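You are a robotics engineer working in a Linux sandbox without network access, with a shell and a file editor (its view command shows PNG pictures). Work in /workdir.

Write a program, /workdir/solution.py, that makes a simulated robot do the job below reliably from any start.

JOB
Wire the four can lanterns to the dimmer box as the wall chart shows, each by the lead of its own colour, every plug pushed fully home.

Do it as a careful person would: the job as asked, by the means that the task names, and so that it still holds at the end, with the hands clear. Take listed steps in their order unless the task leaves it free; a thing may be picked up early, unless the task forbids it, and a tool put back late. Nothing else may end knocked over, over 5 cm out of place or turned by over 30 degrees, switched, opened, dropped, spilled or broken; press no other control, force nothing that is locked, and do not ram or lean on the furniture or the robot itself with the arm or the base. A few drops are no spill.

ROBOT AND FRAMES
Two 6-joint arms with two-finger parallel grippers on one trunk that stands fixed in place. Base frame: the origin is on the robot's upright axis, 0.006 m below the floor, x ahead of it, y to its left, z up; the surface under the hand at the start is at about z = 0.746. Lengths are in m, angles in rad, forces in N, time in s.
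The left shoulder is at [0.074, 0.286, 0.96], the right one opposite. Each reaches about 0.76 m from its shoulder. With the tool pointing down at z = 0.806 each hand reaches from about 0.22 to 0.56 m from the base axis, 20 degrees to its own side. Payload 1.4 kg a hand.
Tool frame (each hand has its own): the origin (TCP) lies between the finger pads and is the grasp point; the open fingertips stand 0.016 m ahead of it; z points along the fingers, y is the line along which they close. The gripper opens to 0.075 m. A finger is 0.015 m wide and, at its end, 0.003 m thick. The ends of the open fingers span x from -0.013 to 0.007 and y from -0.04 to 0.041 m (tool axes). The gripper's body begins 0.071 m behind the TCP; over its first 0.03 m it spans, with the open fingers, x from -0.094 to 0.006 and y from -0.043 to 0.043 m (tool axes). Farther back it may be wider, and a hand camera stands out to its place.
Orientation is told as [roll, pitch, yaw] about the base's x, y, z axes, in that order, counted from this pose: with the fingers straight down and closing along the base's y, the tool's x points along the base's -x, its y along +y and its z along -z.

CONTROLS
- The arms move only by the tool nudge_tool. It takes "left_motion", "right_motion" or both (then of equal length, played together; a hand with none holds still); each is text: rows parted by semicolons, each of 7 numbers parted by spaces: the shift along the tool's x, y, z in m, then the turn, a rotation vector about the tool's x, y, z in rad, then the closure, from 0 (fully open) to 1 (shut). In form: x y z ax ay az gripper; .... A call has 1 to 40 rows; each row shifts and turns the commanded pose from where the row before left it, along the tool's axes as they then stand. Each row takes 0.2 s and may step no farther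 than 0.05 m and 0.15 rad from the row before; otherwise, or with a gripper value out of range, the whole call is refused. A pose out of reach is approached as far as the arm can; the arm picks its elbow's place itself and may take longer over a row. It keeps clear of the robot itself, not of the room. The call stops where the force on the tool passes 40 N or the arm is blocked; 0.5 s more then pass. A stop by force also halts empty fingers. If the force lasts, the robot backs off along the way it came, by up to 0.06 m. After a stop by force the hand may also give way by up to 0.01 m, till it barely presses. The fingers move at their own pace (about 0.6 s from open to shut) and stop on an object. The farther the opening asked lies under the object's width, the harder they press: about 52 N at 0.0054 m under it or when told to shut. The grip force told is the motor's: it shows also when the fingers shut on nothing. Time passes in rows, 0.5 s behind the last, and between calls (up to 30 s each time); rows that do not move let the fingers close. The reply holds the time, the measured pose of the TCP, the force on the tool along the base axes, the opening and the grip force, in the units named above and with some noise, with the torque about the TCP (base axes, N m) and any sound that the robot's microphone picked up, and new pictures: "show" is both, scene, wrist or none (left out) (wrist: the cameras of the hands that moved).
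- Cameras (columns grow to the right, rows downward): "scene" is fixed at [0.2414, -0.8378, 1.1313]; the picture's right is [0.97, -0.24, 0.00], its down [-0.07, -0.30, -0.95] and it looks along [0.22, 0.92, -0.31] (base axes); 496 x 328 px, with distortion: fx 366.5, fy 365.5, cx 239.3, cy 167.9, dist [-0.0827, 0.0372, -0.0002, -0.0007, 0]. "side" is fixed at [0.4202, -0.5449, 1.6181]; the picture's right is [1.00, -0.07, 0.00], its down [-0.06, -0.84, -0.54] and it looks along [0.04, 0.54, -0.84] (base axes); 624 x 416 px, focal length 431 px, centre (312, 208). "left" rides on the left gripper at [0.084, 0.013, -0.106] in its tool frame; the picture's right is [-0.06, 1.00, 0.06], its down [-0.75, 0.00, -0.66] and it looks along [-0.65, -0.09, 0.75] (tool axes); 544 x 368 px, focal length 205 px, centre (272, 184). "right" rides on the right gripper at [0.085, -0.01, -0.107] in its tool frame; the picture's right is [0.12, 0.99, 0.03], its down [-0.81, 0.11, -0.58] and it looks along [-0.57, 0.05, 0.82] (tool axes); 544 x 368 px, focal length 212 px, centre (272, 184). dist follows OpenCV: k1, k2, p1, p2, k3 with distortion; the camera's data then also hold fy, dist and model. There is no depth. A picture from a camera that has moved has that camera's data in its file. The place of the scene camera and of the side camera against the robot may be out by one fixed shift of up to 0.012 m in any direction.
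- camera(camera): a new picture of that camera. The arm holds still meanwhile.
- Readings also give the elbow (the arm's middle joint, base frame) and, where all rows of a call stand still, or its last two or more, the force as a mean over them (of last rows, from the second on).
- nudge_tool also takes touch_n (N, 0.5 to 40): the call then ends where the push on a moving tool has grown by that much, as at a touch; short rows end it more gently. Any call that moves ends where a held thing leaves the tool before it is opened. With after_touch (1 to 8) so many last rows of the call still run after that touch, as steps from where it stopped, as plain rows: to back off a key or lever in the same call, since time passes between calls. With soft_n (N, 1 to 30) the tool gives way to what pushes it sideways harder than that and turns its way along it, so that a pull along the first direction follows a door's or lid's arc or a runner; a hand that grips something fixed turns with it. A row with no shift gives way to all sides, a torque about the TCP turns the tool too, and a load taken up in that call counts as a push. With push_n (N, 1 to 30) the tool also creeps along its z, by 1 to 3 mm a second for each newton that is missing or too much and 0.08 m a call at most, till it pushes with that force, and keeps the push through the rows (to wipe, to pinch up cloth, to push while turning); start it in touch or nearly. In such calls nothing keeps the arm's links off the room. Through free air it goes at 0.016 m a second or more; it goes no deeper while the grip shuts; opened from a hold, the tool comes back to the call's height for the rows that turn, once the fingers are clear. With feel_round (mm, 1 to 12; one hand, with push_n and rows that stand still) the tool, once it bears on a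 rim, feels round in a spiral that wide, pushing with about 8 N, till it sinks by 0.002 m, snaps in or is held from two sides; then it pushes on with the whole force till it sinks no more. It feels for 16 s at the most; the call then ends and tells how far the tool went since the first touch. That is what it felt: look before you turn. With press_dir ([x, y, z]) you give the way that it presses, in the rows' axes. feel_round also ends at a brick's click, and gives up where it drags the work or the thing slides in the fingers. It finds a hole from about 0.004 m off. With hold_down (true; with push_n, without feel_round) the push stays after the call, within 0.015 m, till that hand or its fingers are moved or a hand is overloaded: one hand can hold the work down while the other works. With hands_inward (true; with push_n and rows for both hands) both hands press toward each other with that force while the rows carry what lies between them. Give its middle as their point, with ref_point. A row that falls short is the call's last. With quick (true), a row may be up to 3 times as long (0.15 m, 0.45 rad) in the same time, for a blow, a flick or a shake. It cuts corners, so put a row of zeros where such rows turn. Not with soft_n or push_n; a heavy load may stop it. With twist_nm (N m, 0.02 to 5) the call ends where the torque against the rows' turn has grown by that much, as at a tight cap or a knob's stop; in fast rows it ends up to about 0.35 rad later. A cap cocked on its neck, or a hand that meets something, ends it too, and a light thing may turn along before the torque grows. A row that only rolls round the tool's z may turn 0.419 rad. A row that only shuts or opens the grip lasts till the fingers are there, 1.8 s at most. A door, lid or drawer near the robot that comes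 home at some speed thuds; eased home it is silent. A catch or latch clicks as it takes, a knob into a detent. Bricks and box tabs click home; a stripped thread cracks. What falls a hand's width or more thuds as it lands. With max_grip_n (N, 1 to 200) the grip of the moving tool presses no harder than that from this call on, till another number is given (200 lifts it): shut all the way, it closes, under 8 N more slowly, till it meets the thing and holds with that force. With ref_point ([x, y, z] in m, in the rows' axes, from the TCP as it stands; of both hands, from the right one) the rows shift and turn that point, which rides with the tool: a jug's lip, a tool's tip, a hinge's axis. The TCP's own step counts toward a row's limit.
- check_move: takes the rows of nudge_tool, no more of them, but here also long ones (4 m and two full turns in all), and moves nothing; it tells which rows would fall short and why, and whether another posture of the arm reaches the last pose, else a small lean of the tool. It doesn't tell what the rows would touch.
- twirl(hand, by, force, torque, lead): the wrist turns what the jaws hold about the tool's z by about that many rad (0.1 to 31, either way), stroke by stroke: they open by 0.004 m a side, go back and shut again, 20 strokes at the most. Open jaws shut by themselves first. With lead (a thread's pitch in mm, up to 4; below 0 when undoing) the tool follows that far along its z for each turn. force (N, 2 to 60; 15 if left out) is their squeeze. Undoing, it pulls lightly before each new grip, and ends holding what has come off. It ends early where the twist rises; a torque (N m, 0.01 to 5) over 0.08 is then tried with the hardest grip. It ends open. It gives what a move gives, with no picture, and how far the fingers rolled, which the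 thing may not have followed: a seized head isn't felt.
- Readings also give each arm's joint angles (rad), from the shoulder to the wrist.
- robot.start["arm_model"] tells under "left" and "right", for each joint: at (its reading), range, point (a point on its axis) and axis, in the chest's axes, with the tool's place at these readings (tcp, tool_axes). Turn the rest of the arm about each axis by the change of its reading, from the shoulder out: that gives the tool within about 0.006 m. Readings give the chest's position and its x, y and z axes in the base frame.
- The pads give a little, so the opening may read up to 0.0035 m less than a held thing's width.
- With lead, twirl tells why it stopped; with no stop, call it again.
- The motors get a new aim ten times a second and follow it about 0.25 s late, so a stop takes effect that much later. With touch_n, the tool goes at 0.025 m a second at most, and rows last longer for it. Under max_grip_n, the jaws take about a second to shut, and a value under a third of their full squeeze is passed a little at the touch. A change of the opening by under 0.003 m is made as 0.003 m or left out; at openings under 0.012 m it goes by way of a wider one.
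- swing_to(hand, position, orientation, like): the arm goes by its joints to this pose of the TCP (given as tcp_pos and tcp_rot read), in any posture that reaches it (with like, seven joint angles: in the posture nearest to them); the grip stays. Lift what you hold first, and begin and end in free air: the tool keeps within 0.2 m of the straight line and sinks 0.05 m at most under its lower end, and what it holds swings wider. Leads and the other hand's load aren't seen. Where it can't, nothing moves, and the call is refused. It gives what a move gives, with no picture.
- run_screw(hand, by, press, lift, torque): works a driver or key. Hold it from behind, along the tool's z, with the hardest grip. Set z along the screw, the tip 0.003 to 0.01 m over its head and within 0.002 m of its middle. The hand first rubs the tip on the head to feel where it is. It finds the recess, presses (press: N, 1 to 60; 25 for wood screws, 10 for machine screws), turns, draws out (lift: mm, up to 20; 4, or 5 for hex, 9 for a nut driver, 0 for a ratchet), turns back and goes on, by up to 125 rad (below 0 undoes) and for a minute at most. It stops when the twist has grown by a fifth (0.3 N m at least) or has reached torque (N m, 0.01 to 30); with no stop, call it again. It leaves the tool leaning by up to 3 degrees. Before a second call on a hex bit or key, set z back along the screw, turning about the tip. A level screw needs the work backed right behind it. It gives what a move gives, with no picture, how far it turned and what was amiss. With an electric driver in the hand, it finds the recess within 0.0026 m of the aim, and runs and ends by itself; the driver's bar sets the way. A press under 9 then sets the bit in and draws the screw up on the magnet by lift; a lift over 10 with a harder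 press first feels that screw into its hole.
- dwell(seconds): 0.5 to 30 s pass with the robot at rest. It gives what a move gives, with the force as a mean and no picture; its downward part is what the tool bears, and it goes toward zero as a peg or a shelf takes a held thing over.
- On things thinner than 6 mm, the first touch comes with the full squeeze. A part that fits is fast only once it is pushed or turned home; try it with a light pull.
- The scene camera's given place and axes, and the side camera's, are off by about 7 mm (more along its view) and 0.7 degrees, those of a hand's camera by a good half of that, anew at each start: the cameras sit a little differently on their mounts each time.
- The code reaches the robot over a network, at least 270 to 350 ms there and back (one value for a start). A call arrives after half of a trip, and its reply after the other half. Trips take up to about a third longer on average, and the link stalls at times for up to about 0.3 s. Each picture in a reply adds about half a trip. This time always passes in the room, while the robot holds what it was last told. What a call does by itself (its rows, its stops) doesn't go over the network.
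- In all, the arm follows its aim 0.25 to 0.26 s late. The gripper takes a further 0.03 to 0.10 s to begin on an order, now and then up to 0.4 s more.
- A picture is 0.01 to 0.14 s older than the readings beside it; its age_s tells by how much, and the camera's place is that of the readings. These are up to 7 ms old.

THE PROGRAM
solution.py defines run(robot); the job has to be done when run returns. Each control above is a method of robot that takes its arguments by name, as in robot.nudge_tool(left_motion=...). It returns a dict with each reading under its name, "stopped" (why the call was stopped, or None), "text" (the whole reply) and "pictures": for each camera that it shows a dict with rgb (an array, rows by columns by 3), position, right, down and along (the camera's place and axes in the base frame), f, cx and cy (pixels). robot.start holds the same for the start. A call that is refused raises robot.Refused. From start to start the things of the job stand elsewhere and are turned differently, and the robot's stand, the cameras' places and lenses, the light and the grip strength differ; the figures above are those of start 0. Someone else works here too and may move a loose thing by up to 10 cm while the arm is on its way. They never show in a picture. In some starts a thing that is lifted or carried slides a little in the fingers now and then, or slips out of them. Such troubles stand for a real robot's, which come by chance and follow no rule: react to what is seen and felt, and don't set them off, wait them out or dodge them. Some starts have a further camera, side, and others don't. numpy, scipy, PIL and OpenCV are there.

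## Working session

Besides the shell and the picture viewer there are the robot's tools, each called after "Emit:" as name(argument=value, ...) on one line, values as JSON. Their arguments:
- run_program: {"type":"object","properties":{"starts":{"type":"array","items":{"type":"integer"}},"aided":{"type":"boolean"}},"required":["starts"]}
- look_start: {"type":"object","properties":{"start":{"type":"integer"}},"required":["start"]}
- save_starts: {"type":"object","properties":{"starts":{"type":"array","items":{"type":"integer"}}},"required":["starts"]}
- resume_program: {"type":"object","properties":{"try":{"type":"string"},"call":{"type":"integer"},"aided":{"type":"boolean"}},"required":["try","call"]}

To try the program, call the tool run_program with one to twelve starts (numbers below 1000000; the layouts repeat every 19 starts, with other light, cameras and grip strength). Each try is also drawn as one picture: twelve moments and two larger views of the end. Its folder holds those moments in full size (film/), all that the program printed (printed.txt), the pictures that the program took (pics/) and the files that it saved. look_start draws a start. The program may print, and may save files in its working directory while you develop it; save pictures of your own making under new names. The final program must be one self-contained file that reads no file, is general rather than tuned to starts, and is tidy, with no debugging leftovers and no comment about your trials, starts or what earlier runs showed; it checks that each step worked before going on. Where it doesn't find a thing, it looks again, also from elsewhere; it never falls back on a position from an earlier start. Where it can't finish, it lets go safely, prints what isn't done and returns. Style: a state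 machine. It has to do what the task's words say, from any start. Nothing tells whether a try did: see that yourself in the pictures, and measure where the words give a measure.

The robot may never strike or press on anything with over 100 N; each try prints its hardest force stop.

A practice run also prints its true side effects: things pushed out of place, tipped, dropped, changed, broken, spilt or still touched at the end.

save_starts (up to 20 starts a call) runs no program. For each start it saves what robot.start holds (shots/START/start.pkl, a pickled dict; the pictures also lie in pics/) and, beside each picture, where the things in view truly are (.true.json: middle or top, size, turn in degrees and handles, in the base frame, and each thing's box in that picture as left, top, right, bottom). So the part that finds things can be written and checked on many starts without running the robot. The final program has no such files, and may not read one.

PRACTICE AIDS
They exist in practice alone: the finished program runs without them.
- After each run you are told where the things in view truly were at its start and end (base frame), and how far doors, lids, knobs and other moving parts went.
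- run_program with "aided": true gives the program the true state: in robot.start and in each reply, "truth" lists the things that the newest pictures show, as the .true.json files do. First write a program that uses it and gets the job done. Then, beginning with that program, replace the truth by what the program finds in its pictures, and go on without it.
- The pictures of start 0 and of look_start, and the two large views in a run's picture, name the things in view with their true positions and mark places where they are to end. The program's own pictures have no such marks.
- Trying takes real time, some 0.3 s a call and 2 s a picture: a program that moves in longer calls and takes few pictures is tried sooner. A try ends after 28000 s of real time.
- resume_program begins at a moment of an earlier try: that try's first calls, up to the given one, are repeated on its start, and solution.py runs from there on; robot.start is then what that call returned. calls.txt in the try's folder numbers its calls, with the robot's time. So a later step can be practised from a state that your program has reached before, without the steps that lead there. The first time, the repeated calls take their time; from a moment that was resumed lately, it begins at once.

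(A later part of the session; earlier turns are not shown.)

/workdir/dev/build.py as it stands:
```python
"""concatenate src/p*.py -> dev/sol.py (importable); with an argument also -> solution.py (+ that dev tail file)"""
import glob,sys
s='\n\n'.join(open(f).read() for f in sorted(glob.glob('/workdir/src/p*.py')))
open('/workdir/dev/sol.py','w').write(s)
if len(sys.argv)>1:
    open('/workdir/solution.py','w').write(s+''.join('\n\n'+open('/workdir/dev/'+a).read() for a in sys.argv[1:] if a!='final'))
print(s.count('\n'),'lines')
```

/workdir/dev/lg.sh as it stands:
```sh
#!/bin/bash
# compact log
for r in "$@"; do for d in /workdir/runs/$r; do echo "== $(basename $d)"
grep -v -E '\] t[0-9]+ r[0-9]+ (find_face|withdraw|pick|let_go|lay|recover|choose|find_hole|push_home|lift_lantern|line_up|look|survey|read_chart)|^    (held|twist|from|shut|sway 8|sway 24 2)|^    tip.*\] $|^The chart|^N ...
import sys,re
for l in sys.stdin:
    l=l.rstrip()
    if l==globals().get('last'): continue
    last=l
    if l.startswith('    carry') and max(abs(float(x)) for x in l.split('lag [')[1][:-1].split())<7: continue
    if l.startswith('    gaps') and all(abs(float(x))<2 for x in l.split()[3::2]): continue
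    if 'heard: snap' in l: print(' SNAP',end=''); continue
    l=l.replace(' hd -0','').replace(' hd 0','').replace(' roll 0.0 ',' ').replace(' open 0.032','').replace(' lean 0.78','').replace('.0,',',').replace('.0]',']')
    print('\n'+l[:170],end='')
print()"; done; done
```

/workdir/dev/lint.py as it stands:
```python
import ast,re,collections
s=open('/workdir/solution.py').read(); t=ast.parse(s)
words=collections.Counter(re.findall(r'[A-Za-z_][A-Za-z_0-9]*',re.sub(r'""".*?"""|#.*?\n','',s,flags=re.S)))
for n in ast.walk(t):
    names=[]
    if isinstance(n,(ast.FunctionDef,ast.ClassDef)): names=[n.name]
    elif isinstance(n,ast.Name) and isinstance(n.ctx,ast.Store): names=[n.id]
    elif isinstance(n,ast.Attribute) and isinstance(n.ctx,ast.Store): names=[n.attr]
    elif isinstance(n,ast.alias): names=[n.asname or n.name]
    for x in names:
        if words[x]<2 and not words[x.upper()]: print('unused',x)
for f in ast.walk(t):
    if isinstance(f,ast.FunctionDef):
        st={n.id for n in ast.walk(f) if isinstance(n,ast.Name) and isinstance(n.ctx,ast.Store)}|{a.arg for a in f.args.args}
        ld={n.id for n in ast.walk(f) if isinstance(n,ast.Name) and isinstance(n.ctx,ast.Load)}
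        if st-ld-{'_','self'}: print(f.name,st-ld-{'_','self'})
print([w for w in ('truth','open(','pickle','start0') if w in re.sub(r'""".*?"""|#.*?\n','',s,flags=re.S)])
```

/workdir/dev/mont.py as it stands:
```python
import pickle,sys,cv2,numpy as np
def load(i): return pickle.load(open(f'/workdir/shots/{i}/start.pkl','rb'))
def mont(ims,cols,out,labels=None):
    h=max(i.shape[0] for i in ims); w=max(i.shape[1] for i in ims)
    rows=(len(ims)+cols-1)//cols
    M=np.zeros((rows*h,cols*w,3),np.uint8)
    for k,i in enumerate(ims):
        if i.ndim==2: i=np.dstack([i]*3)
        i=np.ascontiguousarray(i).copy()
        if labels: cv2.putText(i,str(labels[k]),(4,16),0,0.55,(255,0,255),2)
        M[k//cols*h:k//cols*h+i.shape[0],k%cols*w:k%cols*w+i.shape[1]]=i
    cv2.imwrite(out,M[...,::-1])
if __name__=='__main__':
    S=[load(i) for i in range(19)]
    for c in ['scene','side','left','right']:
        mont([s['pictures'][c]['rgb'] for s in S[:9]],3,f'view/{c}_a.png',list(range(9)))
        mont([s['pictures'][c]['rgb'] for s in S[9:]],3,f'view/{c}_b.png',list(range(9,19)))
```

```bash
cd /workdir && cp final_074.py solution.py; python3 dev/judge.py '075*' 2>&1 | cut -c1-220; tail -qn1 runs/075*/out.txt | sort | uniq -c; for s in 1711 1722 1715; do bash dev/lg.sh 075_start$s | grep -v '^    gaps.*[^f]$' | cut -c1-150; done
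```

```text
710  gB 0.5/0.9 bL -0.1/0.7 rB 0.3/0.7 bB 0.4/0.8 gL 0.1/1.1 yL 0.6/3.8 yB 0.9/0.2 rL -0.5/1.2 ['red 36/24', 'yellow 16/24']
711  gB 0.8/0.3 bB 0.6/0.4 yB 0.4/0.4 rL 0.8/0.2 yL 0.0/-0.5 rB 1.8/1.6 gL 0.8/0.0 bL 0.6/-0.4 ['yellow 127/27', 'blue 29/-24', 'dimmer 48/47', 'green 47/0']
712  bL -0.0/1.4 bB 0.1/0.4 yB -0.3/0.3 rL 0.4/1.4 gB 0.3/0.1 gL -0.3/2.0 yL 0.4/1.3 rB 0.4/-0.1 ['yellow 41/-2', 'green 27/-24']
713  gB -0.2/1.0 bB -0.6/1.0 yL 0.2/1.0 yB -0.7/0.3 rB -0.4/1.2 rL 0.1/1.2 bL 0.0/0.7 gL 0.1/1.0 ['green 48/0']
714  gB -0.0/1.2 gL -0.5/1.2 yB 0.6/0.7 rL -0.3/1.3 rB 0.2/1.6 yL -0.2/3.1 bL 0.3/1.7 bB 0.4/1.3 ['dimmer 45/-1', 'yellow 109/0']
715  yL 0.7/0.0 gB 0.2/0.7 rB -0.4/0.9 yB -0.9/0.3 bL 0.4/0.9 bB -0.4/0.7 gL 0.8/1.0 rL -0.2/-0.5(t86) ['yellow 39/-1', 'red 129/-48', 'green 42/49']
716  bB -0.3/0.9 yL 0.7/0.8 yB -0.6/-1.2 bL 1.3/1.6 rL 0.3/0.5 gB -0.2/1.2 gL -0.4/0.7 rB -0.5/2.0 ['red 35/22', 'yellow 32/2', 'green 122/-48']
720  bL 0.2/0.6 bB 0.1/0.4 yL 0.8/-0.2 rB -0.3/0.4 yB -0.5/0.5 gB 0.4/0.5 gL 0.1/0.1 rL 2.0/0.1 ['blue 33/-1', 'red 59/-29']
722  gB -0.7/0.1 gL 1.0/0.2 rB 0.3/-0.0 yB 0.1/-0.2 bB -0.1/0.1 yL 0.5/0.2 bL 2.3/0.8 rL 0.6/1.1 ['green 46/1', 'yellow 35/20', 'blue 17/52']
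723  yL 1.3/1.3 yB -0.3/2.1 bL 0.7/1.4 bB 0.3/1.1 rB 0.0/2.2 gL 0.5/1.6 gB -0.3/1.4 rL 0.4/2.5 []
724  gB 0.2/0.0 gL -0.3/-0.0 bB 0.6/0.1 yB 0.1/-0.3 bL 0.5/1.6 yL -0.3/1.4 rB -0.3/0.1 rL 0.5/1.0 []
728  rB 0.3/2.0 gL 0.5/2.0 gB -0.1/3.2 bL 0.1/0.1 yB 0.8/1.8 bB 0.4/2.0 rL 0.2/2.7 yL -0.2/2.0 ['green 371/0', 'red 303/0', 'dimmer 43/-18']
     12 All four lanterns are wired.
== 075_start1711

 => 58 left yellow lantern [545 231] 15 -> ([560, 361], 15) cost 6.67 lean 0.80 hd -60 open 0.075
 => 84 right green lantern [633 -95] -6 -> ([633, -140], -6) cost 1.74 lean 1.00 open 0.075
 => 110 right green plug [318 246] 79 -> gB cost 1.10 lean 0.86 roll 0.25 SNAP
 => 164 left blue plug [466 369] 109 -> bB cost 1.28 open 0.034 skew [ 0.   0.  -0.2] SNAP
 => 214 left yellow plug [ 423 -245] -95 -> yB cost 1.32 lean 0.86 open 0.034 skew [0.  0.  0.2] SNAP
 => 266 left red plug [426 297] 145 -> ([400, 440], 107) cost 2.34 lean 0.50 hd 180
LAY: something holds the left hand back
    update 6 ['box [-6.4  5.7] -6'] True
 => 317 left red plug [418 336] 124 -> rL cost 1.49 lean 0.70 open 0.034 skew [ 0.   0.  -0.4] SNAP
    update 6 ['red [5.7 4.3] 0'] True
 => 368 left yellow plug [476 220] 96 -> yL cost 0.34 open 0.034 skew [ 0.   0.  -0.2] SNAP
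 => 420 left red plug [ 471 -100] -93 -> rB cost 0.89 lean 0.70 open 0.034 skew [0.  0.  0.4]
    carry [432] lag [-7.  -8.2 -6.6]
LINE_UP: the dimmer box does not show its socket
    update 6 ['box [-11.   27.7] -24'] False
 => 480 left red plug [267  65] -89 -> rB cost 0.29 SNAP
[509] t1294 r2189 unhook
 => 533 left green plug [ 293 -138] -108 -> gL cost 2.12 roll -0.5 open 0.034 skew [0.  0.  0.2]
LINE_UP: the green lantern does not show its socket
 => 594 right green plug [ 502 -172] -63 -> gL cost 1.48 SNAP
 => 642 right blue plug [401  11] -118 -> ([440, -280], -71) cost 2.35 lean 0.50 hd 180
LAY: something holds the right hand back
    update 6 ['box [  4.8 -16.2] 14'] False
 => 692 right blue plug [449 -65] -77 -> ([460, -300], -72) cost 2.38 lean 0.50 hd 180 open 0.021
LAY: something holds the right hand back
    update 6 ['box [ 15.3 -28.1] 25'] False
 => 745 right blue piece [466 -93] -80 -> ([360, -60], -34) cost 2.48 lean 0.20 open 0.021
    carry [755] lag [19.  14.5  3.4]
 => 780 right blue plug [411 -68] -37 -> bL cost 0.60 open 0.021
    carry [790] lag [-0.  24.  -8.1]
    sway 24 1.5 [-2.4 18.5  7.6]
    sway 24 1.5 [ 0.9 20.9 -3.3]
    carry [807] lag [-1.5 20.  -6.6]
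    tip [816] [ 4.6 16.1 -1.8] MISS
    tip [829] [ 2.2 11.8 -4. ] MISS
BACK_OFF: the blue plug does not find its socket
    update 6 ['box [ 20.5 -19.2] 24'] False
 => 877 right blue plug [ 498 -215] -57 -> bL cost 0.48
    sway 24 1.5 [0.6 7.2 7.2]
    sway 24 1.5 [ 0.5  7.7 -4.6]
    sway 24 1.5 [0.8 8.2 7.8]
    sway 24 1.5 [ 0.   8.8 -3.3]
    sway 24 1.5 [0.7 4.  6. ]
    sway 24 1.5 [ 0.5  4.9 -3.3]
BACK_OFF: the blue plug does not find its socket
LAY: something holds the right hand back
    update 6 ['box [  0.9 -15.9] 14', 'red [-5.3 -5.9] 3', 'yellow [-2.7 -4.2] 25'] False
 => 975 right blue lantern [ 605 -257] -37 -> ([575, -257], -61) cost 2.01 lean 0.80 hd 15 open 0.075
 => 1001 right blue plug [ 483 -277] -63 -> bL cost 0.86 SNAP
    update 6 ['blue [ 3.  -6.1] -0'] True
[1051] t2735 r5193 finish
All four lanterns are wired.
== 075_start1722

 => 58 left yellow lantern [501  82] 9 -> ([501, 37], 9) cost 7.76 lean 0.80 hd -90 open 0.075
    update 6 ['yellow [0.3 6. ] -1'] True
 => 84 right green lantern [ 501 -276] 11 -> ([531, -321], 11) cost 6.24 lean 0.80 hd -60 open 0.075
 => 110 right blue lantern [ 666 -318] 5 -> ([651, -348], 77) cost 2.14 lean 1.00 hd -45 open 0.075
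    carry [118] lag [-4.4 -0.7 -8. ]
 => 136 right green plug [243 104] 74 -> gB cost 1.10 SNAP
 => 184 right green plug [ 220 -342] -90 -> gL cost 1.47 lean 0.70 SNAP
 => 237 right yellow plug [ 391 -233] -115 -> ([340, -440], -98) cost 2.01 lean 0.20 hd 180
 => 278 right red plug [ 333 -383] -47 -> rB cost 1.34 open 0.021 SNAP
 => 328 right yellow plug [ 343 -445] -100 -> yB cost 1.40 roll -0.25 SNAP
 => 379 left yellow lantern [495  39] 8 -> ([510, 39], 32) cost 2.38 lean 0.80 hd -90 open 0.075
    update 6 ['yellow [-8.4 16.7] -1'] False
 => 419 left blue plug [371 289] 61 -> ([380, 240], 77) cost 3.09 lean 0.50
    update 6 ['blue [ 0.3 -0.4] -5'] True
 => 454 right green lantern [ 521 -321] 11 -> ([521, -291], 11) cost 1.63 lean 0.80 hd -60 open 0.075
    update 6 ['blue [-0.3  0.5] 5'] True
 => 480 right green lantern [ 513 -290] 10 -> ([528, -320], 10) cost 2.22 lean 0.80 hd -60 open 0.075
 => 506 right blue plug [381 247] 53 -> bB cost 2.38 SNAP
 => 562 left blue plug [ 337 -134] -100 -> ([380, 180], 77) cost 1.68 lean 0.50
 => 601 right yellow plug [446 -17] 55 -> yL cost -0.05 SNAP
 => 648 right blue plug [394 138] 46 -> bL cost 1.03 roll -0.5
    sway 24 1.5 [2.2 3.1 4.5]
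    sway 24 1.5 [2.2 3.4 1.5]
    update 6 ['blue [ 4.3 16. ] -2'] False
    shallow 6 ['bL 4.7 [ 2.6 -0.7]']
    shallow 12 ['bL 4.0 [-2.9 -4.3]']
 => 729 right blue lantern [ 651 -323] 76 -> ([651, -323], 52) cost 2.48 lean 1.00 hd -30 open 0.075
    update 6 ['blue [-11.9  -4.9] 0'] True
    shallow 6 ['bL 4.5 [ 3.2 -4.7]']
    shallow 12 ['bL 4.6 [ 2.3 -2.4]']
 => 769 right blue plug [ 602 -371] 54 -> bL cost 0.35 open 0.022 skew [0. 0. 0.]
[769] t1979 r2666 regrip SNAP
    update 6 ['blue [6.  7.7] 6'] True
 => 808 left red plug [304  44] 64 -> rL cost 1.13 lean 0.70 roll -0.25 open 0.034 skew [ 0.   0.  -0.2] SNAP
[862] t2219 r3016 finish
All four lanterns are wired.
== 075_start1715

 => 58 left red lantern [614 128] 45 -> ([614, 258], -3) cost 13.79 lean 0.80 hd -30 open 0.075
 => 84 right green lantern [ 664 -132] -54 -> ([679, -177], -6) cost 5.94 lean 1.15 hd 60 open 0.075
 => 110 left yellow lantern [469 177] 7 -> ([514, 177], 7) cost 2.34 lean 0.80 hd -75 open 0.075
 => 136 left dimmer box [519 -23] 7 -> ([559, -18], 7) cost -0.88 lean 0.88 open 0.075
[136] t363 r391 shove_box
    update 6 ['box [18.8  2.3] 1'] False
 => 176 right yellow plug [416  25] 83 -> yL cost 0.60 roll 0.25 SNAP
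 => 226 right green plug [249 205] 123 -> gB cost 1.05 SNAP
 => 275 right red plug [ 342 -314] -65 -> rB cost 1.21 SNAP
 => 325 left yellow plug [ 448 -201] -69 -> yB cost 0.49 SNAP
    update 6 ['box [8.9 2.3] 6'] True
 => 375 right blue plug [ 492 -178] -85 -> bL cost 0.87 open 0.034 skew [0.  0.  0.2] SNAP
 => 434 right blue plug [416 -22] 82 -> bB cost -0.70 SNAP
 => 484 right green plug [ 277 -226] -62 -> gL cost 0.89 open 0.021 skew [-0.3  0.   0. ] SNAP
 => 534 left red plug [281 120] 148 -> ([420, 380], 79) cost 1.98 lean 0.10 hd 180
 => 574 left red plug [422 332] 88 -> rL cost 0.89 roll -0.25 open 0.021 skew [-0.3  0.   0. ]
PICK: the left arm stopped: stopped in row 1 (left hand): the force on the tool passed its limit at 40 N (the readings are from after the stop); the c
 => 623 left red plug [427 332] 86 -> rL cost 1.38 roll -0.25 open 0.021 skew [-0.3  0.   0. ] SNAP
[674] t1766 r2533 finish
All four lanterns are wired.
```

```bash
cd /workdir && python3 dev/build.py final && awk 'length>120' solution.py | wc -l && python3 dev/lint.py; rm -rf src_076; cp -r src src_076; cp solution.py final_076.py; sed -n 1,40p solution.py; grep -n -i -E "trial|tries|earlier run|start [0-9]|layout|debug|todo" solution.py; grep -n "print(" solution.py | grep -v digit_print
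```

```text
2345 lines
0
chart_votes {'row'}
[]
"""Wires the four can lanterns to the dimmer box as the wall chart shows.

The hand cameras survey the table, which also calibrates the arms, and read the chart. A state machine
then takes one plug after the other by its sides, lines it up with its socket by sight and works it in
with a twisting push until it snaps home. A lantern is set aside only where the hand needs the room.

Poses are 4 x 4 matrices in the base frame. Lengths are in m, angles in rad, forces in N.
"""
import copy
import itertools
from collections import Counter
from dataclasses import dataclass, replace
from enum import Enum, auto
from typing import NamedTuple

import cv2
import numpy as np
from scipy import ndimage, sparse
from scipy.spatial.transform import Rotation

COLOURS = ("red", "yellow", "green", "blue")
HANDS = ("left", "right")
X, Y, Z = np.eye(3)
CORNERS = np.array(list(itertools.product((-1, 1), repeat=3)))


class Setback(Exception):
    """A step did not work. The state machine frees the hands, looks again and plans anew."""


# ---------------------------------------------------------------- poses and kinematics

SIDE = {"left": 1, "right": -1}
JOINT_LOW = np.array([-2.583, -1.536, 0.035, -1.536, 0.035, -2.059])
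JOINT_HIGH = np.array([3.019, 2.059, 3.054, 1.536, 3.107, 2.059])
FLANGE = np.array([[0, 0, 1, 0.1663], [0, 1, 0, 0], [-1, 0, 0, -0.044], [0, 0, 0, 1]])
FINGERS_DOWN = np.diag([-1.0, 1, -1, 1])


def length(vectors):
1071:        tries = level(np.array(list(itertools.product(*[np.arange(-3, 4) * 0.0015] * 2, [0])))[:, None],
1078:                poses = shift(place + (self.table + Plug.REST) * Z) @ tries
519:    def footprint(self, margin=0.0):
852:        feet = np.vstack([apply(one.pose, one.footprint(0.004))[:, :2] for one in self.standing])
1538:        feet = np.vstack([apply(one.pose, one.footprint()) for one in self.scene.obstacles()])
1773:        behind = sum(haven.distance(apply(one.pose, one.footprint())).min() < 0.003
1792:        feet = apply(poses, lantern.footprint())
1907:                print(f"{state.name}: {setback}")
2031:                                   apply(self.held, thing.footprint()), floor, tether)
2094:                print("The chart shows these outlets:", self.scene.chart)
2271:        room = self.planner.room(arm.hand, q, arm.opening, scene.obstacles(thing), apply(self.held, thing.footprint()))
2337:                print(f"The {arm.hand} hand is not clear: {setback}")
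2339:            print(f"Not done: the {socket.colour} lead is not home in the {'box' if socket.on_box else 'lantern'}.")
2341:            print("All four lanterns are wired.")
```

Emit:
run_program(starts=[1912,1901,1918,1900,1902,1903,1904,1905,1906,1913,1915,1917])

```text
start 1912: the program ran to its end; ended at 2226 s after 864 calls; force stops 0; side effects: none; picture: runs/076_start1912/film.png
truly, at the start (base frame, m): green lead middle [0.221, -0.106, 0.744]; green plug middle [0.24, 0.112, 0.747], turned -99.0 degrees; green plug middle [0.23, -0.319, 0.747], turned -72.0 degrees; red lead middle [0.27, -0.166, 0.744]; red plug middle [0.304, 0.051, 0.747], turned -72.0 degrees; red plug middle [0.342, -0.373, 0.747], turned -70.0 degrees; blue lead middle [0.393, 0.09, 0.744]; blue plug middle [0.364, 0.299, 0.747], turned -67.0 degrees; blue plug middle [0.354, -0.112, 0.747], turned -75.0 degrees; yellow lead middle [0.417, -0.011, 0.745]; yellow plug middle [0.417, 0.206, 0.748], turned -111.0 degrees; yellow plug middle [0.395, -0.223, 0.747], turned -151.0 degrees; green can lantern middle [0.508, -0.263, 0.827], turned -78.0 degrees; yellow can lantern middle [0.497, 0.096, 0.827], turned -79.0 degrees; dimmer box middle [0.558, -0.101, 0.781], turned -51.0 degrees; blue can lantern middle [0.672, -0.299, 0.827], turned -85.0 degrees
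truly, at the end (base frame, m): green lead middle [0.366, -0.202, 0.758]; green plug middle [0.473, -0.093, 0.78], turned -2.0 degrees; green plug middle [0.484, -0.264, 0.78], turned 143.0 degrees; red lead middle [0.462, 0.012, 0.785]; red plug middle [0.59, 0.131, 0.781], turned 1.0 degrees; red plug middle [0.496, -0.124, 0.781], turned -146.0 degrees; blue lead middle [0.513, -0.271, 0.783]; blue plug middle [0.519, -0.153, 0.781], turned 90.0 degrees; blue plug middle [0.649, -0.353, 0.781], turned -12.0 degrees; yellow lead middle [0.411, -0.117, 0.757]; yellow plug middle [0.437, 0.047, 0.781], turned -16.0 degrees; yellow plug middle [0.542, -0.182, 0.781], turned 130.0 degrees; green can lantern middle [0.539, -0.278, 0.827], turned -105.0 degrees; blue can lantern middle [0.662, -0.298, 0.827], turned -13.0 degrees
The chart shows these outlets: {'red': 2, 'yellow': 4, 'green': 1, 'blue': 3}
LINE_UP: something holds the right hand back
All four lanterns are wired.

start 1901: the program ran to its end; ended at 1815 s after 703 calls; force stops 0; side effects: none; picture: runs/076_start1901/film.png
truly, at the start (base frame, m): green lead middle [0.257, 0.048, 0.751]; green plug middle [0.324, 0.247, 0.754], turned -136.0 degrees; green plug middle [0.299, -0.153, 0.754], turned -46.0 degrees; red lead middle [0.48, 0.104, 0.753]; red plug middle [0.431, 0.297, 0.754], turned -90.0 degrees; red plug middle [0.478, -0.11, 0.755], turned -100.0 degrees; blue lead middle [0.466, 0.157, 0.753]; blue plug middle [0.47, 0.371, 0.754], turned 11.0 degrees; blue plug middle [0.38, -0.045, 0.754], turned 160.0 degrees; yellow lead middle [0.449, -0.016, 0.752]; yellow plug middle [0.491, 0.209, 0.755], turned -109.0 degrees; yellow plug middle [0.428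, -0.244, 0.754], turned 13.0 degrees; dimmer box middle [0.551, 0.04, 0.787], turned -108.0 degrees; green can lantern middle [0.638, -0.092, 0.831], turned -95.0 degrees; blue can lantern middle [0.611, -0.256, 0.831], turned -126.0 degrees; yellow can lantern middle [0.55, 0.232, 0.831], turned -75.0 degrees
truly, at the end (base frame, m): green lead middle [0.479, -0.002, 0.765]; green plug middle [0.553, 0.107, 0.786], turned 62.0 degrees; green plug middle [0.609, -0.129, 0.786], turned 92.0 degrees; red lead middle [0.491, 0.173, 0.766]; red plug middle [0.615, 0.312, 0.786], turned -64.0 degrees; red plug middle [0.538, 0.073, 0.787], turned 61.0 degrees; blue lead middle [0.473, -0.046, 0.765]; blue plug middle [0.523, 0.041, 0.786], turned -19.0 degrees; blue plug middle [0.566, -0.223, 0.786], turned 90.0 degrees; yellow lead middle [0.446, 0.072, 0.768]; yellow plug middle [0.523, 0.191, 0.786], turned 166.0 degrees; yellow plug middle [0.508, 0.008, 0.786], turned 77.0 degrees; blue can lantern middle [0.611, -0.256, 0.831], turned -126.0 degrees; yellow can lantern middle [0.576, 0.206, 0.831], turned -75.0 degrees; red can lantern middle [0.666, 0.332, 0.831], turned -68.0 degrees
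The chart shows these outlets: {'red': 2, 'yellow': 4, 'green': 1, 'blue': 3}
All four lanterns are wired.

start 1918: the program ran to its end; ended at 2562 s after 914 calls; force stops 0; side effects: none; picture: runs/076_start1918/film.png
truly, at the start (base frame, m): green lead middle [0.297, -0.048, 0.734]; green plug middle [0.327, 0.172, 0.737], turned -35.0 degrees; green plug middle [0.247, -0.247, 0.737], turned 163.0 degrees; red lead middle [0.311, -0.172, 0.734]; red plug middle [0.397, -0.015, 0.737], turned 154.0 degrees; red plug middle [0.304, -0.391, 0.737], turned -28.0 degrees; blue lead middle [0.401, -0.072, 0.734]; blue plug middle [0.377, 0.119, 0.737], turned -120.0 degrees; blue plug middle [0.396, -0.279, 0.737], turned -26.0 degrees; yellow lead middle [0.48, -0.096, 0.734]; yellow plug middle [0.539, 0.118, 0.737], turned -119.0 degrees; yellow plug middle [0.419, -0.313, 0.737], turned -52.0 degrees; dimmer box middle [0.51, -0.106, 0.77], turned -100.0 degrees; blue can lantern middle [0.542, -0.278, 0.812], turned -74.0 degrees; yellow can lantern middle [0.569, 0.04, 0.812], turned -98.0 degrees; green can lantern middle [0.637, -0.151, 0.812], turned -23.0 degrees
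truly, at the end (base frame, m): green lead middle [0.406, -0.031, 0.745]; green plug middle [0.394, 0.114, 0.768], turned 25.0 degrees; green plug middle [0.581, -0.067, 0.768], turned -141.0 degrees; red lead middle [0.508, -0.221, 0.766]; red plug middle [0.574, -0.101, 0.768], turned -51.0 degrees; red plug middle [0.632, -0.329, 0.768], turned -92.0 degrees; blue lead middle [0.445, -0.172, 0.75]; blue plug middle [0.566, -0.135, 0.769], turned 91.0 degrees; blue plug middle [0.491, -0.294, 0.768], turned 107.0 degrees; yellow lead middle [0.453, -0.022, 0.746]; yellow plug middle [0.53, 0.046, 0.768], turned 75.0 degrees; yellow plug middle [0.557, -0.169, 0.768], turned 131.0 degrees; blue can lantern middle [0.542, -0.278, 0.812], turned -73.0 degrees; green can lantern middle [0.434, 0.149, 0.812], turned -49.0 degrees; red can lantern middle [0.685, -0.329, 0.812], turned -90.0 degrees
The chart shows these outlets: {'red': 2, 'yellow': 4, 'green': 1, 'blue': 3}
LIFT_LANTERN: the right arm stopped: stopped in row 6 (right hand): the held thing left the tool; the commanded pose is now the measured one
All four lanterns are wired.

start 1900: the program ran to its end; ended at 1400 s after 560 calls; force stops 0; side effects: none; picture: runs/076_start1900/film.png
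truly, at the start (base frame, m): green lead middle [0.277, -0.073, 0.748]; green plug middle [0.262, 0.149, 0.752], turned -49.0 degrees; green plug middle [0.297, -0.294, 0.752], turned -118.0 degrees; red lead middle [0.292, 0.013, 0.75]; red plug middle [0.349, 0.225, 0.752], turned -158.0 degrees; red plug middle [0.368, -0.16, 0.752], turned 8.0 degrees; blue lead middle [0.484, 0.119, 0.748]; blue plug middle [0.502, 0.337, 0.752], turned -23.0 degrees; blue plug middle [0.438, -0.106, 0.752], turned 141.0 degrees; yellow lead middle [0.401, -0.141, 0.748]; yellow plug middle [0.326, 0.062, 0.752], turned -39.0 degrees; yellow plug middle [0.475, -0.346, 0.752], turned -41.0 degrees; red can lantern middle [0.428, 0.224, 0.832], turned -77.0 degrees; green can lantern middle [0.592, -0.215, 0.832], turned -52.0 degrees; dimmer box middle [0.538, -0.063, 0.785], turned -66.0 degrees; yellow can lantern middle [0.543, 0.134, 0.832], turned -65.0 degrees
truly, at the end (base frame, m): green lead middle [0.411, -0.198, 0.762]; green plug middle [0.458, -0.036, 0.785], turned -34.0 degrees; green plug middle [0.546, -0.249, 0.784], turned -140.0 degrees; red lead middle [0.346, 0.023, 0.761]; red plug middle [0.392, 0.204, 0.785], turned -9.0 degrees; red plug middle [0.473, -0.07, 0.785], turned 161.0 degrees; blue lead middle [0.445, -0.186, 0.762]; blue plug middle [0.487, -0.105, 0.786], turned 157.0 degrees; blue plug middle [0.559, -0.334, 0.785], turned -143.0 degrees; yellow lead middle [0.433, -0.091, 0.767]; yellow plug middle [0.526, 0.082, 0.785], turned -39.0 degrees; yellow plug middle [0.502, -0.139, 0.785], turned 118.0 degrees; red can lantern middle [0.436, 0.24, 0.832], turned -50.0 degrees; blue can lantern middle [0.597, -0.377, 0.832], turned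 -138.0 degrees; green can lantern middle [0.592, -0.215, 0.832], turned -53.0 degrees; yellow can lantern middle [0.562, 0.125, 0.832], turned -40.0 degrees
The chart shows these outlets: {'red': 2, 'yellow': 4, 'green': 1, 'blue': 3}
All four lanterns are wired.

start 1902: the program ran to its end; ended at 1699 s after 657 calls; force stops 0; side effects: none; picture: runs/076_start1902/film.png
truly, at the start (base frame, m): green lead middle [0.345, 0.243, 0.751]; green plug middle [0.276, 0.436, 0.754], turned -82.0 degrees; green plug middle [0.44, 0.046, 0.754], turned -68.0 degrees; red lead middle [0.299, 0.03, 0.752]; red plug middle [0.355, 0.238, 0.755], turned -114.0 degrees; red plug middle [0.315, -0.194, 0.754], turned -9.0 degrees; blue lead middle [0.238, 0.105, 0.751]; blue plug middle [0.269, 0.259, 0.754], turned 151.0 degrees; blue plug middle [0.346, -0.085, 0.754], turned -24.0 degrees; yellow lead middle [0.413, -0.034, 0.75]; yellow plug middle [0.387, 0.193, 0.754], turned 66.0 degrees; yellow plug middle [0.457, -0.258, 0.754], turned -106.0 degrees; yellow can lantern middle [0.489, 0.249, 0.83], turned -58.0 degrees; blue can lantern middle [0.547, -0.226, 0.83], turned -138.0 degrees; green can lantern middle [0.579, -0.096, 0.83], turned -33.0 degrees; dimmer box middle [0.561, 0.084, 0.786], turned -120.0 degrees
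truly, at the end (base frame, m): green lead middle [0.452, 0.023, 0.769]; green plug middle [0.537, 0.16, 0.787], turned 170.0 degrees; green plug middle [0.507, -0.131, 0.786], turned 124.0 degrees; red lead middle [0.406, 0.207, 0.764]; red plug middle [0.447, 0.371, 0.786], turned 2.0 degrees; red plug middle [0.519, 0.129, 0.785], turned 102.0 degrees; blue lead middle [0.425, -0.002, 0.762]; blue plug middle [0.5, 0.099, 0.785], turned 58.0 degrees; blue plug middle [0.511, -0.185, 0.785], turned -141.0 degrees; yellow lead middle [0.413, 0.11, 0.761]; yellow plug middle [0.486, 0.252, 0.785], turned 125.0 degrees; yellow plug middle [0.482, 0.068, 0.786], turned 60.0 degrees; red can lantern middle [0.494, 0.399, 0.83], turned -60.0 degrees; yellow can lantern middle [0.531, 0.283, 0.83], turned -56.0 degrees; blue can lantern middle [0.547, -0.226, 0.83], turned -138.0 degrees
The chart shows these outlets: {'red': 2, 'yellow': 4, 'green': 1, 'blue': 3}
All four lanterns are wired.

start 1903: the program ran to its end; ended at 2158 s after 829 calls; force stops 0; side effects: none; picture: runs/076_start1903/film.png
truly, at the start (base frame, m): green lead middle [0.206, -0.007, 0.738]; green plug middle [0.319, 0.179, 0.742], turned -64.0 degrees; green plug middle [0.202, -0.216, 0.742], turned -108.0 degrees; red lead middle [0.326, -0.125, 0.738]; red plug middle [0.318, 0.08, 0.742], turned -58.0 degrees; red plug middle [0.226, -0.309, 0.742], turned -90.0 degrees; blue lead middle [0.357, -0.004, 0.738]; blue plug middle [0.344, 0.222, 0.742], turned -136.0 degrees; blue plug middle [0.335, -0.232, 0.742], turned 4.0 degrees; yellow lead middle [0.36, -0.12, 0.738]; yellow plug middle [0.381, 0.108, 0.742], turned 159.0 degrees; yellow plug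 middle [0.333, -0.347, 0.742], turned -16.0 degrees; green can lantern middle [0.455, -0.264, 0.816], turned -67.0 degrees; yellow can lantern middle [0.499, 0.02, 0.816], turned -92.0 degrees; blue can lantern middle [0.42, -0.467, 0.816], turned -151.0 degrees; dimmer box middle [0.549, -0.129, 0.773], turned -87.0 degrees
truly, at the end (base frame, m): green lead middle [0.382, -0.2, 0.758]; green plug middle [0.485, -0.08, 0.772], turned -17.0 degrees; green plug middle [0.462, -0.299, 0.773], turned -68.0 degrees; red lead middle [0.403, 0.04, 0.762]; red plug middle [0.444, 0.214, 0.772], turned 67.0 degrees; red plug middle [0.487, -0.115, 0.772], turned -147.0 degrees; blue lead middle [0.39, -0.229, 0.756]; blue plug middle [0.49, -0.149, 0.773], turned 91.0 degrees; blue plug middle [0.399, -0.432, 0.772], turned -151.0 degrees; yellow lead middle [0.371, -0.101, 0.748]; yellow plug middle [0.445, 0.023, 0.772], turned -27.0 degrees; yellow plug middle [0.492, -0.185, 0.773], turned 90.0 degrees; blue can lantern middle [0.426, -0.478, 0.816], turned -149.0 degrees; green can lantern middle [0.512, -0.281, 0.816], turned -72.0 degrees; red can lantern middle [0.493, 0.194, 0.816], turned -113.0 degrees; dimmer box middle [0.548, -0.128, 0.773], turned -86.0 degrees
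The chart shows these outlets: {'red': 2, 'yellow': 4, 'green': 1, 'blue': 3}
LAY: something holds the left hand back
All four lanterns are wired.

start 1904: the program ran to its end; ended at 1665 s after 623 calls; force stops 0; side effects: none; picture: runs/076_start1904/film.png
truly, at the start (base frame, m): green lead middle [0.356, -0.007, 0.745]; green plug middle [0.336, 0.206, 0.748], turned -68.0 degrees; green plug middle [0.397, -0.213, 0.748], turned -41.0 degrees; red lead middle [0.406, -0.07, 0.745]; red plug middle [0.493, 0.126, 0.748], turned -138.0 degrees; red plug middle [0.319, -0.274, 0.748], turned -87.0 degrees; blue lead middle [0.471, -0.007, 0.744]; blue plug middle [0.442, 0.221, 0.748], turned 169.0 degrees; blue plug middle [0.5, -0.234, 0.748], turned -84.0 degrees; yellow lead middle [0.486, -0.195, 0.744]; yellow plug middle [0.532, 0.029, 0.748], turned 73.0 degrees; yellow plug middle [0.442, -0.421, 0.748], turned 177.0 degrees; dimmer box middle [0.528, -0.107, 0.782], turned -100.0 degrees; green can lantern middle [0.602, -0.301, 0.823], turned -92.0 degrees; blue can lantern middle [0.535, -0.443, 0.823], turned -101.0 degrees; red can lantern middle [0.599, 0.177, 0.823], turned -96.0 degrees
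truly, at the end (base frame, m): green lead middle [0.461, -0.172, 0.759]; green plug middle [0.565, -0.054, 0.779], turned 45.0 degrees; green plug middle [0.548, -0.298, 0.779], turned 158.0 degrees; red lead middle [0.466, 0.022, 0.756]; red plug middle [0.546, 0.179, 0.779], turned 86.0 degrees; red plug middle [0.556, -0.089, 0.779], turned 75.0 degrees; blue lead middle [0.451, -0.239, 0.763]; blue plug middle [0.548, -0.123, 0.779], turned -46.0 degrees; blue plug middle [0.482, -0.431, 0.779], turned -66.0 degrees; yellow lead middle [0.478, -0.08, 0.758]; yellow plug middle [0.611, 0.031, 0.778], turned 75.0 degrees; yellow plug middle [0.538, -0.158, 0.779], turned 85.0 degrees; blue can lantern middle [0.535, -0.442, 0.823], turned -102.0 degrees; green can lantern middle [0.602, -0.301, 0.823], turned -93.0 degrees; red can lantern middle [0.599, 0.176, 0.823], turned -94.0 degrees
The chart shows these outlets: {'red': 2, 'yellow': 4, 'green': 1, 'blue': 3}
All four lanterns are wired.

start 1905: the program ran to its end; ended at 1763 s after 695 calls; force stops 0; side effects: none; picture: runs/076_start1905/film.png
truly, at the start (base frame, m): green lead middle [0.233, -0.012, 0.749]; green plug middle [0.251, 0.195, 0.753], turned -71.0 degrees; green plug middle [0.263, -0.228, 0.753], turned 82.0 degrees; red lead middle [0.336, -0.114, 0.749]; red plug middle [0.292, 0.093, 0.753], turned -71.0 degrees; red plug middle [0.325, -0.324, 0.753], turned -124.0 degrees; blue lead middle [0.465, 0.033, 0.749]; blue plug middle [0.449, 0.262, 0.753], turned 95.0 degrees; blue plug middle [0.48, -0.196, 0.753], turned 89.0 degrees; yellow lead middle [0.402, -0.2, 0.749]; yellow plug middle [0.412, 0.011, 0.753], turned 177.0 degrees; yellow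 plug middle [0.503, -0.386, 0.753], turned 51.0 degrees; yellow can lantern middle [0.472, 0.16, 0.831], turned -85.0 degrees; dimmer box middle [0.514, -0.042, 0.785], turned -86.0 degrees; blue can lantern middle [0.521, -0.285, 0.829], turned -32.0 degrees; red can lantern middle [0.613, 0.106, 0.829], turned -47.0 degrees
truly, at the end (base frame, m): green lead middle [0.441, -0.113, 0.764]; green plug middle [0.477, -0.002, 0.785], turned -28.0 degrees; green plug middle [0.611, -0.194, 0.784], turned 148.0 degrees; red lead middle [0.449, 0.084, 0.781]; red plug middle [0.564, 0.239, 0.785], turned -94.0 degrees; red plug middle [0.485, -0.037, 0.784], turned 158.0 degrees; blue lead middle [0.444, -0.208, 0.759]; blue plug middle [0.493, -0.072, 0.785], turned -78.0 degrees; blue plug middle [0.518, -0.345, 0.785], turned 157.0 degrees; yellow lead middle [0.389, 0.012, 0.762]; yellow plug middle [0.46, 0.153, 0.784], turned 92.0 degrees; yellow plug middle [0.501, -0.107, 0.784], turned 147.0 degrees; blue can lantern middle [0.548, -0.299, 0.829], turned -32.0 degrees; yellow can lantern middle [0.515, 0.158, 0.829], turned -85.0 degrees; red can lantern middle [0.618, 0.235, 0.829], turned -94.0 degrees
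The chart shows these outlets: {'red': 2, 'yellow': 4, 'green': 1, 'blue': 3}
All four lanterns are wired.

start 1906: the program ran to its end; ended at 1901 s after 678 calls; force stops 0; side effects: none; picture: runs/076_start1906/film.png
truly, at the start (base frame, m): green lead middle [0.29, -0.053, 0.746]; green plug middle [0.339, 0.138, 0.75], turned -106.0 degrees; green plug middle [0.32, -0.241, 0.75], turned -69.0 degrees; red lead middle [0.388, 0.053, 0.746]; red plug middle [0.425, 0.265, 0.75], turned -137.0 degrees; red plug middle [0.355, -0.16, 0.75], turned -45.0 degrees; blue lead middle [0.432, 0.016, 0.746]; blue plug middle [0.495, 0.233, 0.75], turned 115.0 degrees; blue plug middle [0.413, -0.213, 0.75], turned 133.0 degrees; yellow lead middle [0.493, -0.074, 0.746]; yellow plug middle [0.502, 0.155, 0.75], turned -133.0 degrees; yellow plug middle [0.448, -0.28, 0.75], turned -91.0 degrees; green can lantern middle [0.565, -0.185, 0.83], turned -44.0 degrees; blue can lantern middle [0.541, -0.346, 0.83], turned -116.0 degrees; yellow can lantern middle [0.569, 0.187, 0.83], turned -89.0 degrees; dimmer box middle [0.636, 0.012, 0.783], turned -26.0 degrees
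truly, at the end (base frame, m): green lead middle [0.481, -0.16, 0.761]; green plug middle [0.556, -0.018, 0.783], turned -5.0 degrees; green plug middle [0.604, -0.239, 0.783], turned 124.0 degrees; red lead middle [0.501, 0.103, 0.768]; red plug middle [0.507, 0.295, 0.783], turned -80.0 degrees; red plug middle [0.589, -0.036, 0.783], turned 153.0 degrees; blue lead middle [0.472, -0.178, 0.76]; blue plug middle [0.623, -0.053, 0.783], turned 23.0 degrees; blue plug middle [0.49, -0.322, 0.783], turned 129.0 degrees; yellow lead middle [0.526, 0.021, 0.756]; yellow plug middle [0.512, 0.186, 0.783], turned 91.0 degrees; yellow plug middle [0.656, -0.07, 0.783], turned 154.0 degrees; blue can lantern middle [0.541, -0.346, 0.83], turned -116.0 degrees; red can lantern middle [0.563, 0.305, 0.83], turned -81.0 degrees; yellow can lantern middle [0.569, 0.187, 0.83], turned -89.0 degrees; green can lantern middle [0.655, -0.266, 0.83], turned -118.0 degrees
The chart shows these outlets: {'red': 2, 'yellow': 4, 'green': 1, 'blue': 3}
All four lanterns are wired.

start 1913: the program ran to its end; ended at 1255 s after 481 calls; force stops 0; side effects: none; picture: runs/076_start1913/film.png
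truly, at the start (base frame, m): green lead middle [0.335, 0.11, 0.746]; green plug middle [0.367, 0.317, 0.748], turned -12.0 degrees; green plug middle [0.31, -0.085, 0.748], turned -101.0 degrees; red lead middle [0.379, -0.015, 0.745]; red plug middle [0.309, 0.186, 0.748], turned -33.0 degrees; red plug middle [0.328, -0.226, 0.748], turned -99.0 degrees; blue lead middle [0.396, -0.034, 0.746]; blue plug middle [0.405, 0.187, 0.748], turned -143.0 degrees; blue plug middle [0.433, -0.246, 0.748], turned -51.0 degrees; yellow lead middle [0.399, -0.136, 0.744]; yellow plug middle [0.436, 0.092, 0.748], turned -142.0 degrees; yellow plug middle [0.362, -0.363, 0.748], turned -105.0 degrees; green can lantern middle [0.51, -0.187, 0.829], turned -116.0 degrees; blue can lantern middle [0.528, -0.387, 0.829], turned -121.0 degrees; yellow can lantern middle [0.556, 0.116, 0.829], turned -89.0 degrees; dimmer box middle [0.629, -0.059, 0.782], turned -111.0 degrees
truly, at the end (base frame, m): green lead middle [0.43, -0.015, 0.76]; green plug middle [0.589, 0.016, 0.781], turned 64.0 degrees; green plug middle [0.458, -0.162, 0.781], turned 114.0 degrees; red lead middle [0.455, 0.057, 0.761]; red plug middle [0.479, 0.247, 0.782], turned -4.0 degrees; red plug middle [0.576, -0.02, 0.782], turned 104.0 degrees; blue lead middle [0.443, -0.17, 0.757]; blue plug middle [0.563, -0.056, 0.782], turned -66.0 degrees; blue plug middle [0.479, -0.359, 0.782], turned 86.0 degrees; yellow lead middle [0.42, -0.009, 0.757]; yellow plug middle [0.499, 0.115, 0.782], turned 1.0 degrees; yellow plug middle [0.55, -0.091, 0.782], turned 168.0 degrees; blue can lantern middle [0.528, -0.388, 0.829], turned -121.0 degrees; red can lantern middle [0.51, 0.295, 0.829], turned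 -33.0 degrees; green can lantern middle [0.51, -0.187, 0.829], turned -116.0 degrees; yellow can lantern middle [0.556, 0.116, 0.829], turned -88.0 degrees
The chart shows these outlets: {'red': 2, 'yellow': 4, 'green': 1, 'blue': 3}
All four lanterns are wired.

start 1915: the program ran to its end; ended at 1531 s after 599 calls; force stops 0; side effects: none; picture: runs/076_start1915/film.png
truly, at the start (base frame, m): green lead middle [0.23, 0.078, 0.733]; green plug middle [0.217, 0.263, 0.736], turned 19.0 degrees; green plug middle [0.248, -0.118, 0.736], turned -106.0 degrees; red lead middle [0.311, -0.035, 0.734]; red plug middle [0.311, 0.193, 0.736], turned 144.0 degrees; red plug middle [0.324, -0.258, 0.736], turned 136.0 degrees; blue lead middle [0.341, -0.033, 0.735]; blue plug middle [0.397, 0.173, 0.736], turned -97.0 degrees; blue plug middle [0.254, -0.214, 0.737], turned -166.0 degrees; yellow lead middle [0.367, -0.043, 0.733]; yellow plug middle [0.426, 0.15, 0.736], turned -77.0 degrees; yellow plug middle [0.418, -0.259, 0.736], turned -62.0 degrees; dimmer box middle [0.497, -0.057, 0.768], turned -99.0 degrees; green can lantern middle [0.52, -0.229, 0.813], turned -99.0 degrees; blue can lantern middle [0.43, -0.351, 0.813], turned -90.0 degrees; yellow can lantern middle [0.552, 0.093, 0.813], turned -111.0 degrees
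truly, at the end (base frame, m): green lead middle [0.348, -0.098, 0.747]; green plug middle [0.445, 0.005, 0.768], turned -10.0 degrees; green plug middle [0.466, -0.22, 0.768], turned 115.0 degrees; red lead middle [0.365, 0.095, 0.747]; red plug middle [0.48, 0.241, 0.768], turned 94.0 degrees; red plug middle [0.44, -0.03, 0.768], turned 175.0 degrees; blue lead middle [0.326, -0.202, 0.746]; blue plug middle [0.435, -0.066, 0.768], turned -48.0 degrees; blue plug middle [0.405, -0.35, 0.768], turned -91.0 degrees; yellow lead middle [0.365, 0.045, 0.748]; yellow plug middle [0.5, 0.112, 0.768], turned -18.0 degrees; yellow plug middle [0.429, -0.101, 0.768], turned 134.0 degrees; blue can lantern middle [0.46, -0.35, 0.813], turned -91.0 degrees; green can lantern middle [0.52, -0.229, 0.813], turned -99.0 degrees; red can lantern middle [0.534, 0.247, 0.813], turned -85.0 degrees
The chart shows these outlets: {'red': 2, 'yellow': 4, 'green': 1, 'blue': 3}
All four lanterns are wired.

start 1917: the program ran to its end; ended at 1259 s after 488 calls; force stops 0; side effects: none; picture: runs/076_start1917/film.png
truly, at the start (base frame, m): green lead middle [0.23, -0.043, 0.743]; green plug middle [0.293, 0.13, 0.746], turned -86.0 degrees; green plug middle [0.309, -0.226, 0.746], turned -108.0 degrees; red lead middle [0.371, -0.185, 0.743]; red plug middle [0.392, 0.042, 0.746], turned -68.0 degrees; red plug middle [0.401, -0.392, 0.746], turned -93.0 degrees; blue lead middle [0.362, -0.056, 0.743]; blue plug middle [0.312, 0.16, 0.746], turned -127.0 degrees; blue plug middle [0.327, -0.275, 0.746], turned -79.0 degrees; yellow lead middle [0.421, -0.189, 0.743]; yellow plug middle [0.449, 0.032, 0.746], turned -58.0 degrees; yellow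 plug middle [0.465, -0.409, 0.746], turned 11.0 degrees; green can lantern middle [0.524, -0.225, 0.821], turned -148.0 degrees; yellow can lantern middle [0.553, 0.084, 0.821], turned -85.0 degrees; dimmer box middle [0.576, -0.082, 0.778], turned -57.0 degrees; red can lantern middle [0.602, 0.205, 0.821], turned -99.0 degrees
truly, at the end (base frame, m): green lead middle [0.434, -0.122, 0.76]; green plug middle [0.497, -0.07, 0.777], turned 20.0 degrees; green plug middle [0.544, -0.229, 0.778], turned 89.0 degrees; red lead middle [0.466, 0.038, 0.767]; red plug middle [0.55, 0.214, 0.777], turned -35.0 degrees; red plug middle [0.516, -0.1, 0.777], turned -175.0 degrees; blue lead middle [0.485, -0.169, 0.77]; blue plug middle [0.536, -0.13, 0.778], turned 128.0 degrees; blue plug middle [0.574, -0.324, 0.778], turned 38.0 degrees; yellow lead middle [0.437, -0.077, 0.756]; yellow plug middle [0.5, 0.078, 0.777], turned -27.0 degrees; yellow plug middle [0.555, -0.159, 0.778], turned 122.0 degrees; blue can lantern middle [0.608, -0.365, 0.821], turned -139.0 degrees; green can lantern middle [0.596, -0.239, 0.821], turned -100.0 degrees; red can lantern middle [0.603, 0.205, 0.821], turned -99.0 degrees
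The chart shows these outlets: {'red': 2, 'yellow': 4, 'green': 1, 'blue': 3}
All four lanterns are wired.
```

```bash
cd /workdir/dev && cmp ../solution.py ../final_076.py && echo same; python3 - <<'E'
import numpy as np,glob,cv2
from mont import mont
# true end positions in mm: box plugs g,r,b,y ; (plug, lantern) pairs for the lanterns listed
D={1912:([(473,-93),(496,-124),(519,-153),(542,-182)],[(484,-264,539,-278),(649,-353,662,-298)]),
1901:([(553,107),(538,73),(523,41),(508,8)],[(566,-223,611,-256),(523,191,576,206),(615,312,666,332)]),
1918:([(581,-67),(574,-101),(566,-135),(557,-169)],[(491,-294,542,-278),(394,114,434,149),(632,-329,685,-329)]),
1900:([(458,-36),(473,-70),(487,-105),(502,-139)],[(392,204,436,240),(559,-334,597,-377),(546,-249,592,-215),(526,82,562,125)]),
1902:([(537,160),(519,129),(500,99),(482,68)],[(447,371,494,399),(486,252,531,283),(511,-185,547,-226)]),
1903:([(485,-80),(487,-115),(490,-149),(492,-185)],[(399,-432,426,-478),(462,-299,512,-281),(444,214,493,194)]),
1904:([(565,-54),(556,-89),(548,-123),(538,-158)],[(482,-431,535,-442),(548,-298,602,-301),(546,179,599,176)]),
1905:([(477,-2),(485,-37),(493,-72),(501,-107)],[(518,-345,548,-299),(460,153,515,158),(564,239,618,235)]),
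1906:([(556,-18),(589,-36),(623,-53),(656,-70)],[(490,-322,541,-346),(507,295,563,305),(512,186,569,187),(604,-239,655,-266)]),
1913:([(589,16),(576,-20),(563,-56),(550,-91)],[(479,-359,528,-388),(479,247,510,295),(458,-162,510,-187),(499,115,556,116)]),
1915:([(445,5),(440,-30),(435,-66),(429,-101)],[(405,-350,460,-350),(466,-220,520,-229),(480,241,534,247)]),
1917:([(497,-70),(516,-100),(536,-130),(555,-159)],[(574,-324,608,-365),(544,-229,596,-239),(550,214,603,205)])}
ims=[]
for s,(B,L) in D.items():
    B=np.array(B,float); L=np.array(L,float); sc=np.linalg.norm(B[0]-B[3])/3/36.55
    n=np.linalg.svd(B-B.mean(0))[2][1]
    print(s,'scale %.3f'%sc,'box row off line',np.round((B-B.mean(0))@n,1),'plug-lantern/scale',np.round(np.linalg.norm(L[:,:2]-L[:,2:],axis=1)/sc,1))
    im=cv2.imread(sorted(glob.glob(f'/workdir/runs/076_start{s}/film/*.png'))[-1])[...,::-1]; h,w=im.shape[:2]
    ims.append(cv2.resize(im[:int(h*.72),int(w*.18):int(w*.86)],(500,353),interpolation=cv2.INTER_CUBIC))
mont(ims,3,'/workdir/view/a.png',list(D))
E
```

```text
same
1912 scale 1.027 box row off line [ 0.4 -0.5 -0.1  0.3] plug-lantern/scale [55.3 55. ]
1901 scale 0.992 box row off line [ 0.2 -0.3  0.1  0. ] plug-lantern/scale [56.3 55.5 55.2]
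1918 scale 0.956 box row off line [ 0.5 -0.5 -0.5  0.5] plug-lantern/scale [55.9 55.6 55.5]
1900 scale 1.021 box row off line [ 0.1 -0.4  0.4 -0.1] plug-lantern/scale [55.7 56.2 56.  54.9]
1902 scale 0.978 box row off line [ 0.1 -0.4  0.4 -0.1] plug-lantern/scale [56.  55.9 55.8]
1903 scale 0.960 box row off line [-0.1  0.3 -0.3  0.1] plug-lantern/scale [55.6 55.4 55.1]
1904 scale 0.980 box row off line [-0.1 -0.1  0.6 -0.4] plug-lantern/scale [55.2 55.2 54.2]
1905 scale 0.982 box row off line [-0. -0.  0.  0.] plug-lantern/scale [55.9 56.2 55.1]
1906 scale 1.028 box row off line [ 0.3 -0.5  0.   0.1] plug-lantern/scale [54.8 55.3 55.5 56.1]
1913 scale 1.039 box row off line [ 0.1 -0.  -0.1  0.1] plug-lantern/scale [54.8 55.  55.6 54.9]
1915 scale 0.978 box row off line [ 0.2 -0.1 -0.4  0.3] plug-lantern/scale [56.3 56.  55.6]
1917 scale 0.969 box row off line [ 0.2 -0.3  0.   0.1] plug-lantern/scale [55.  54.7 55.5]
```

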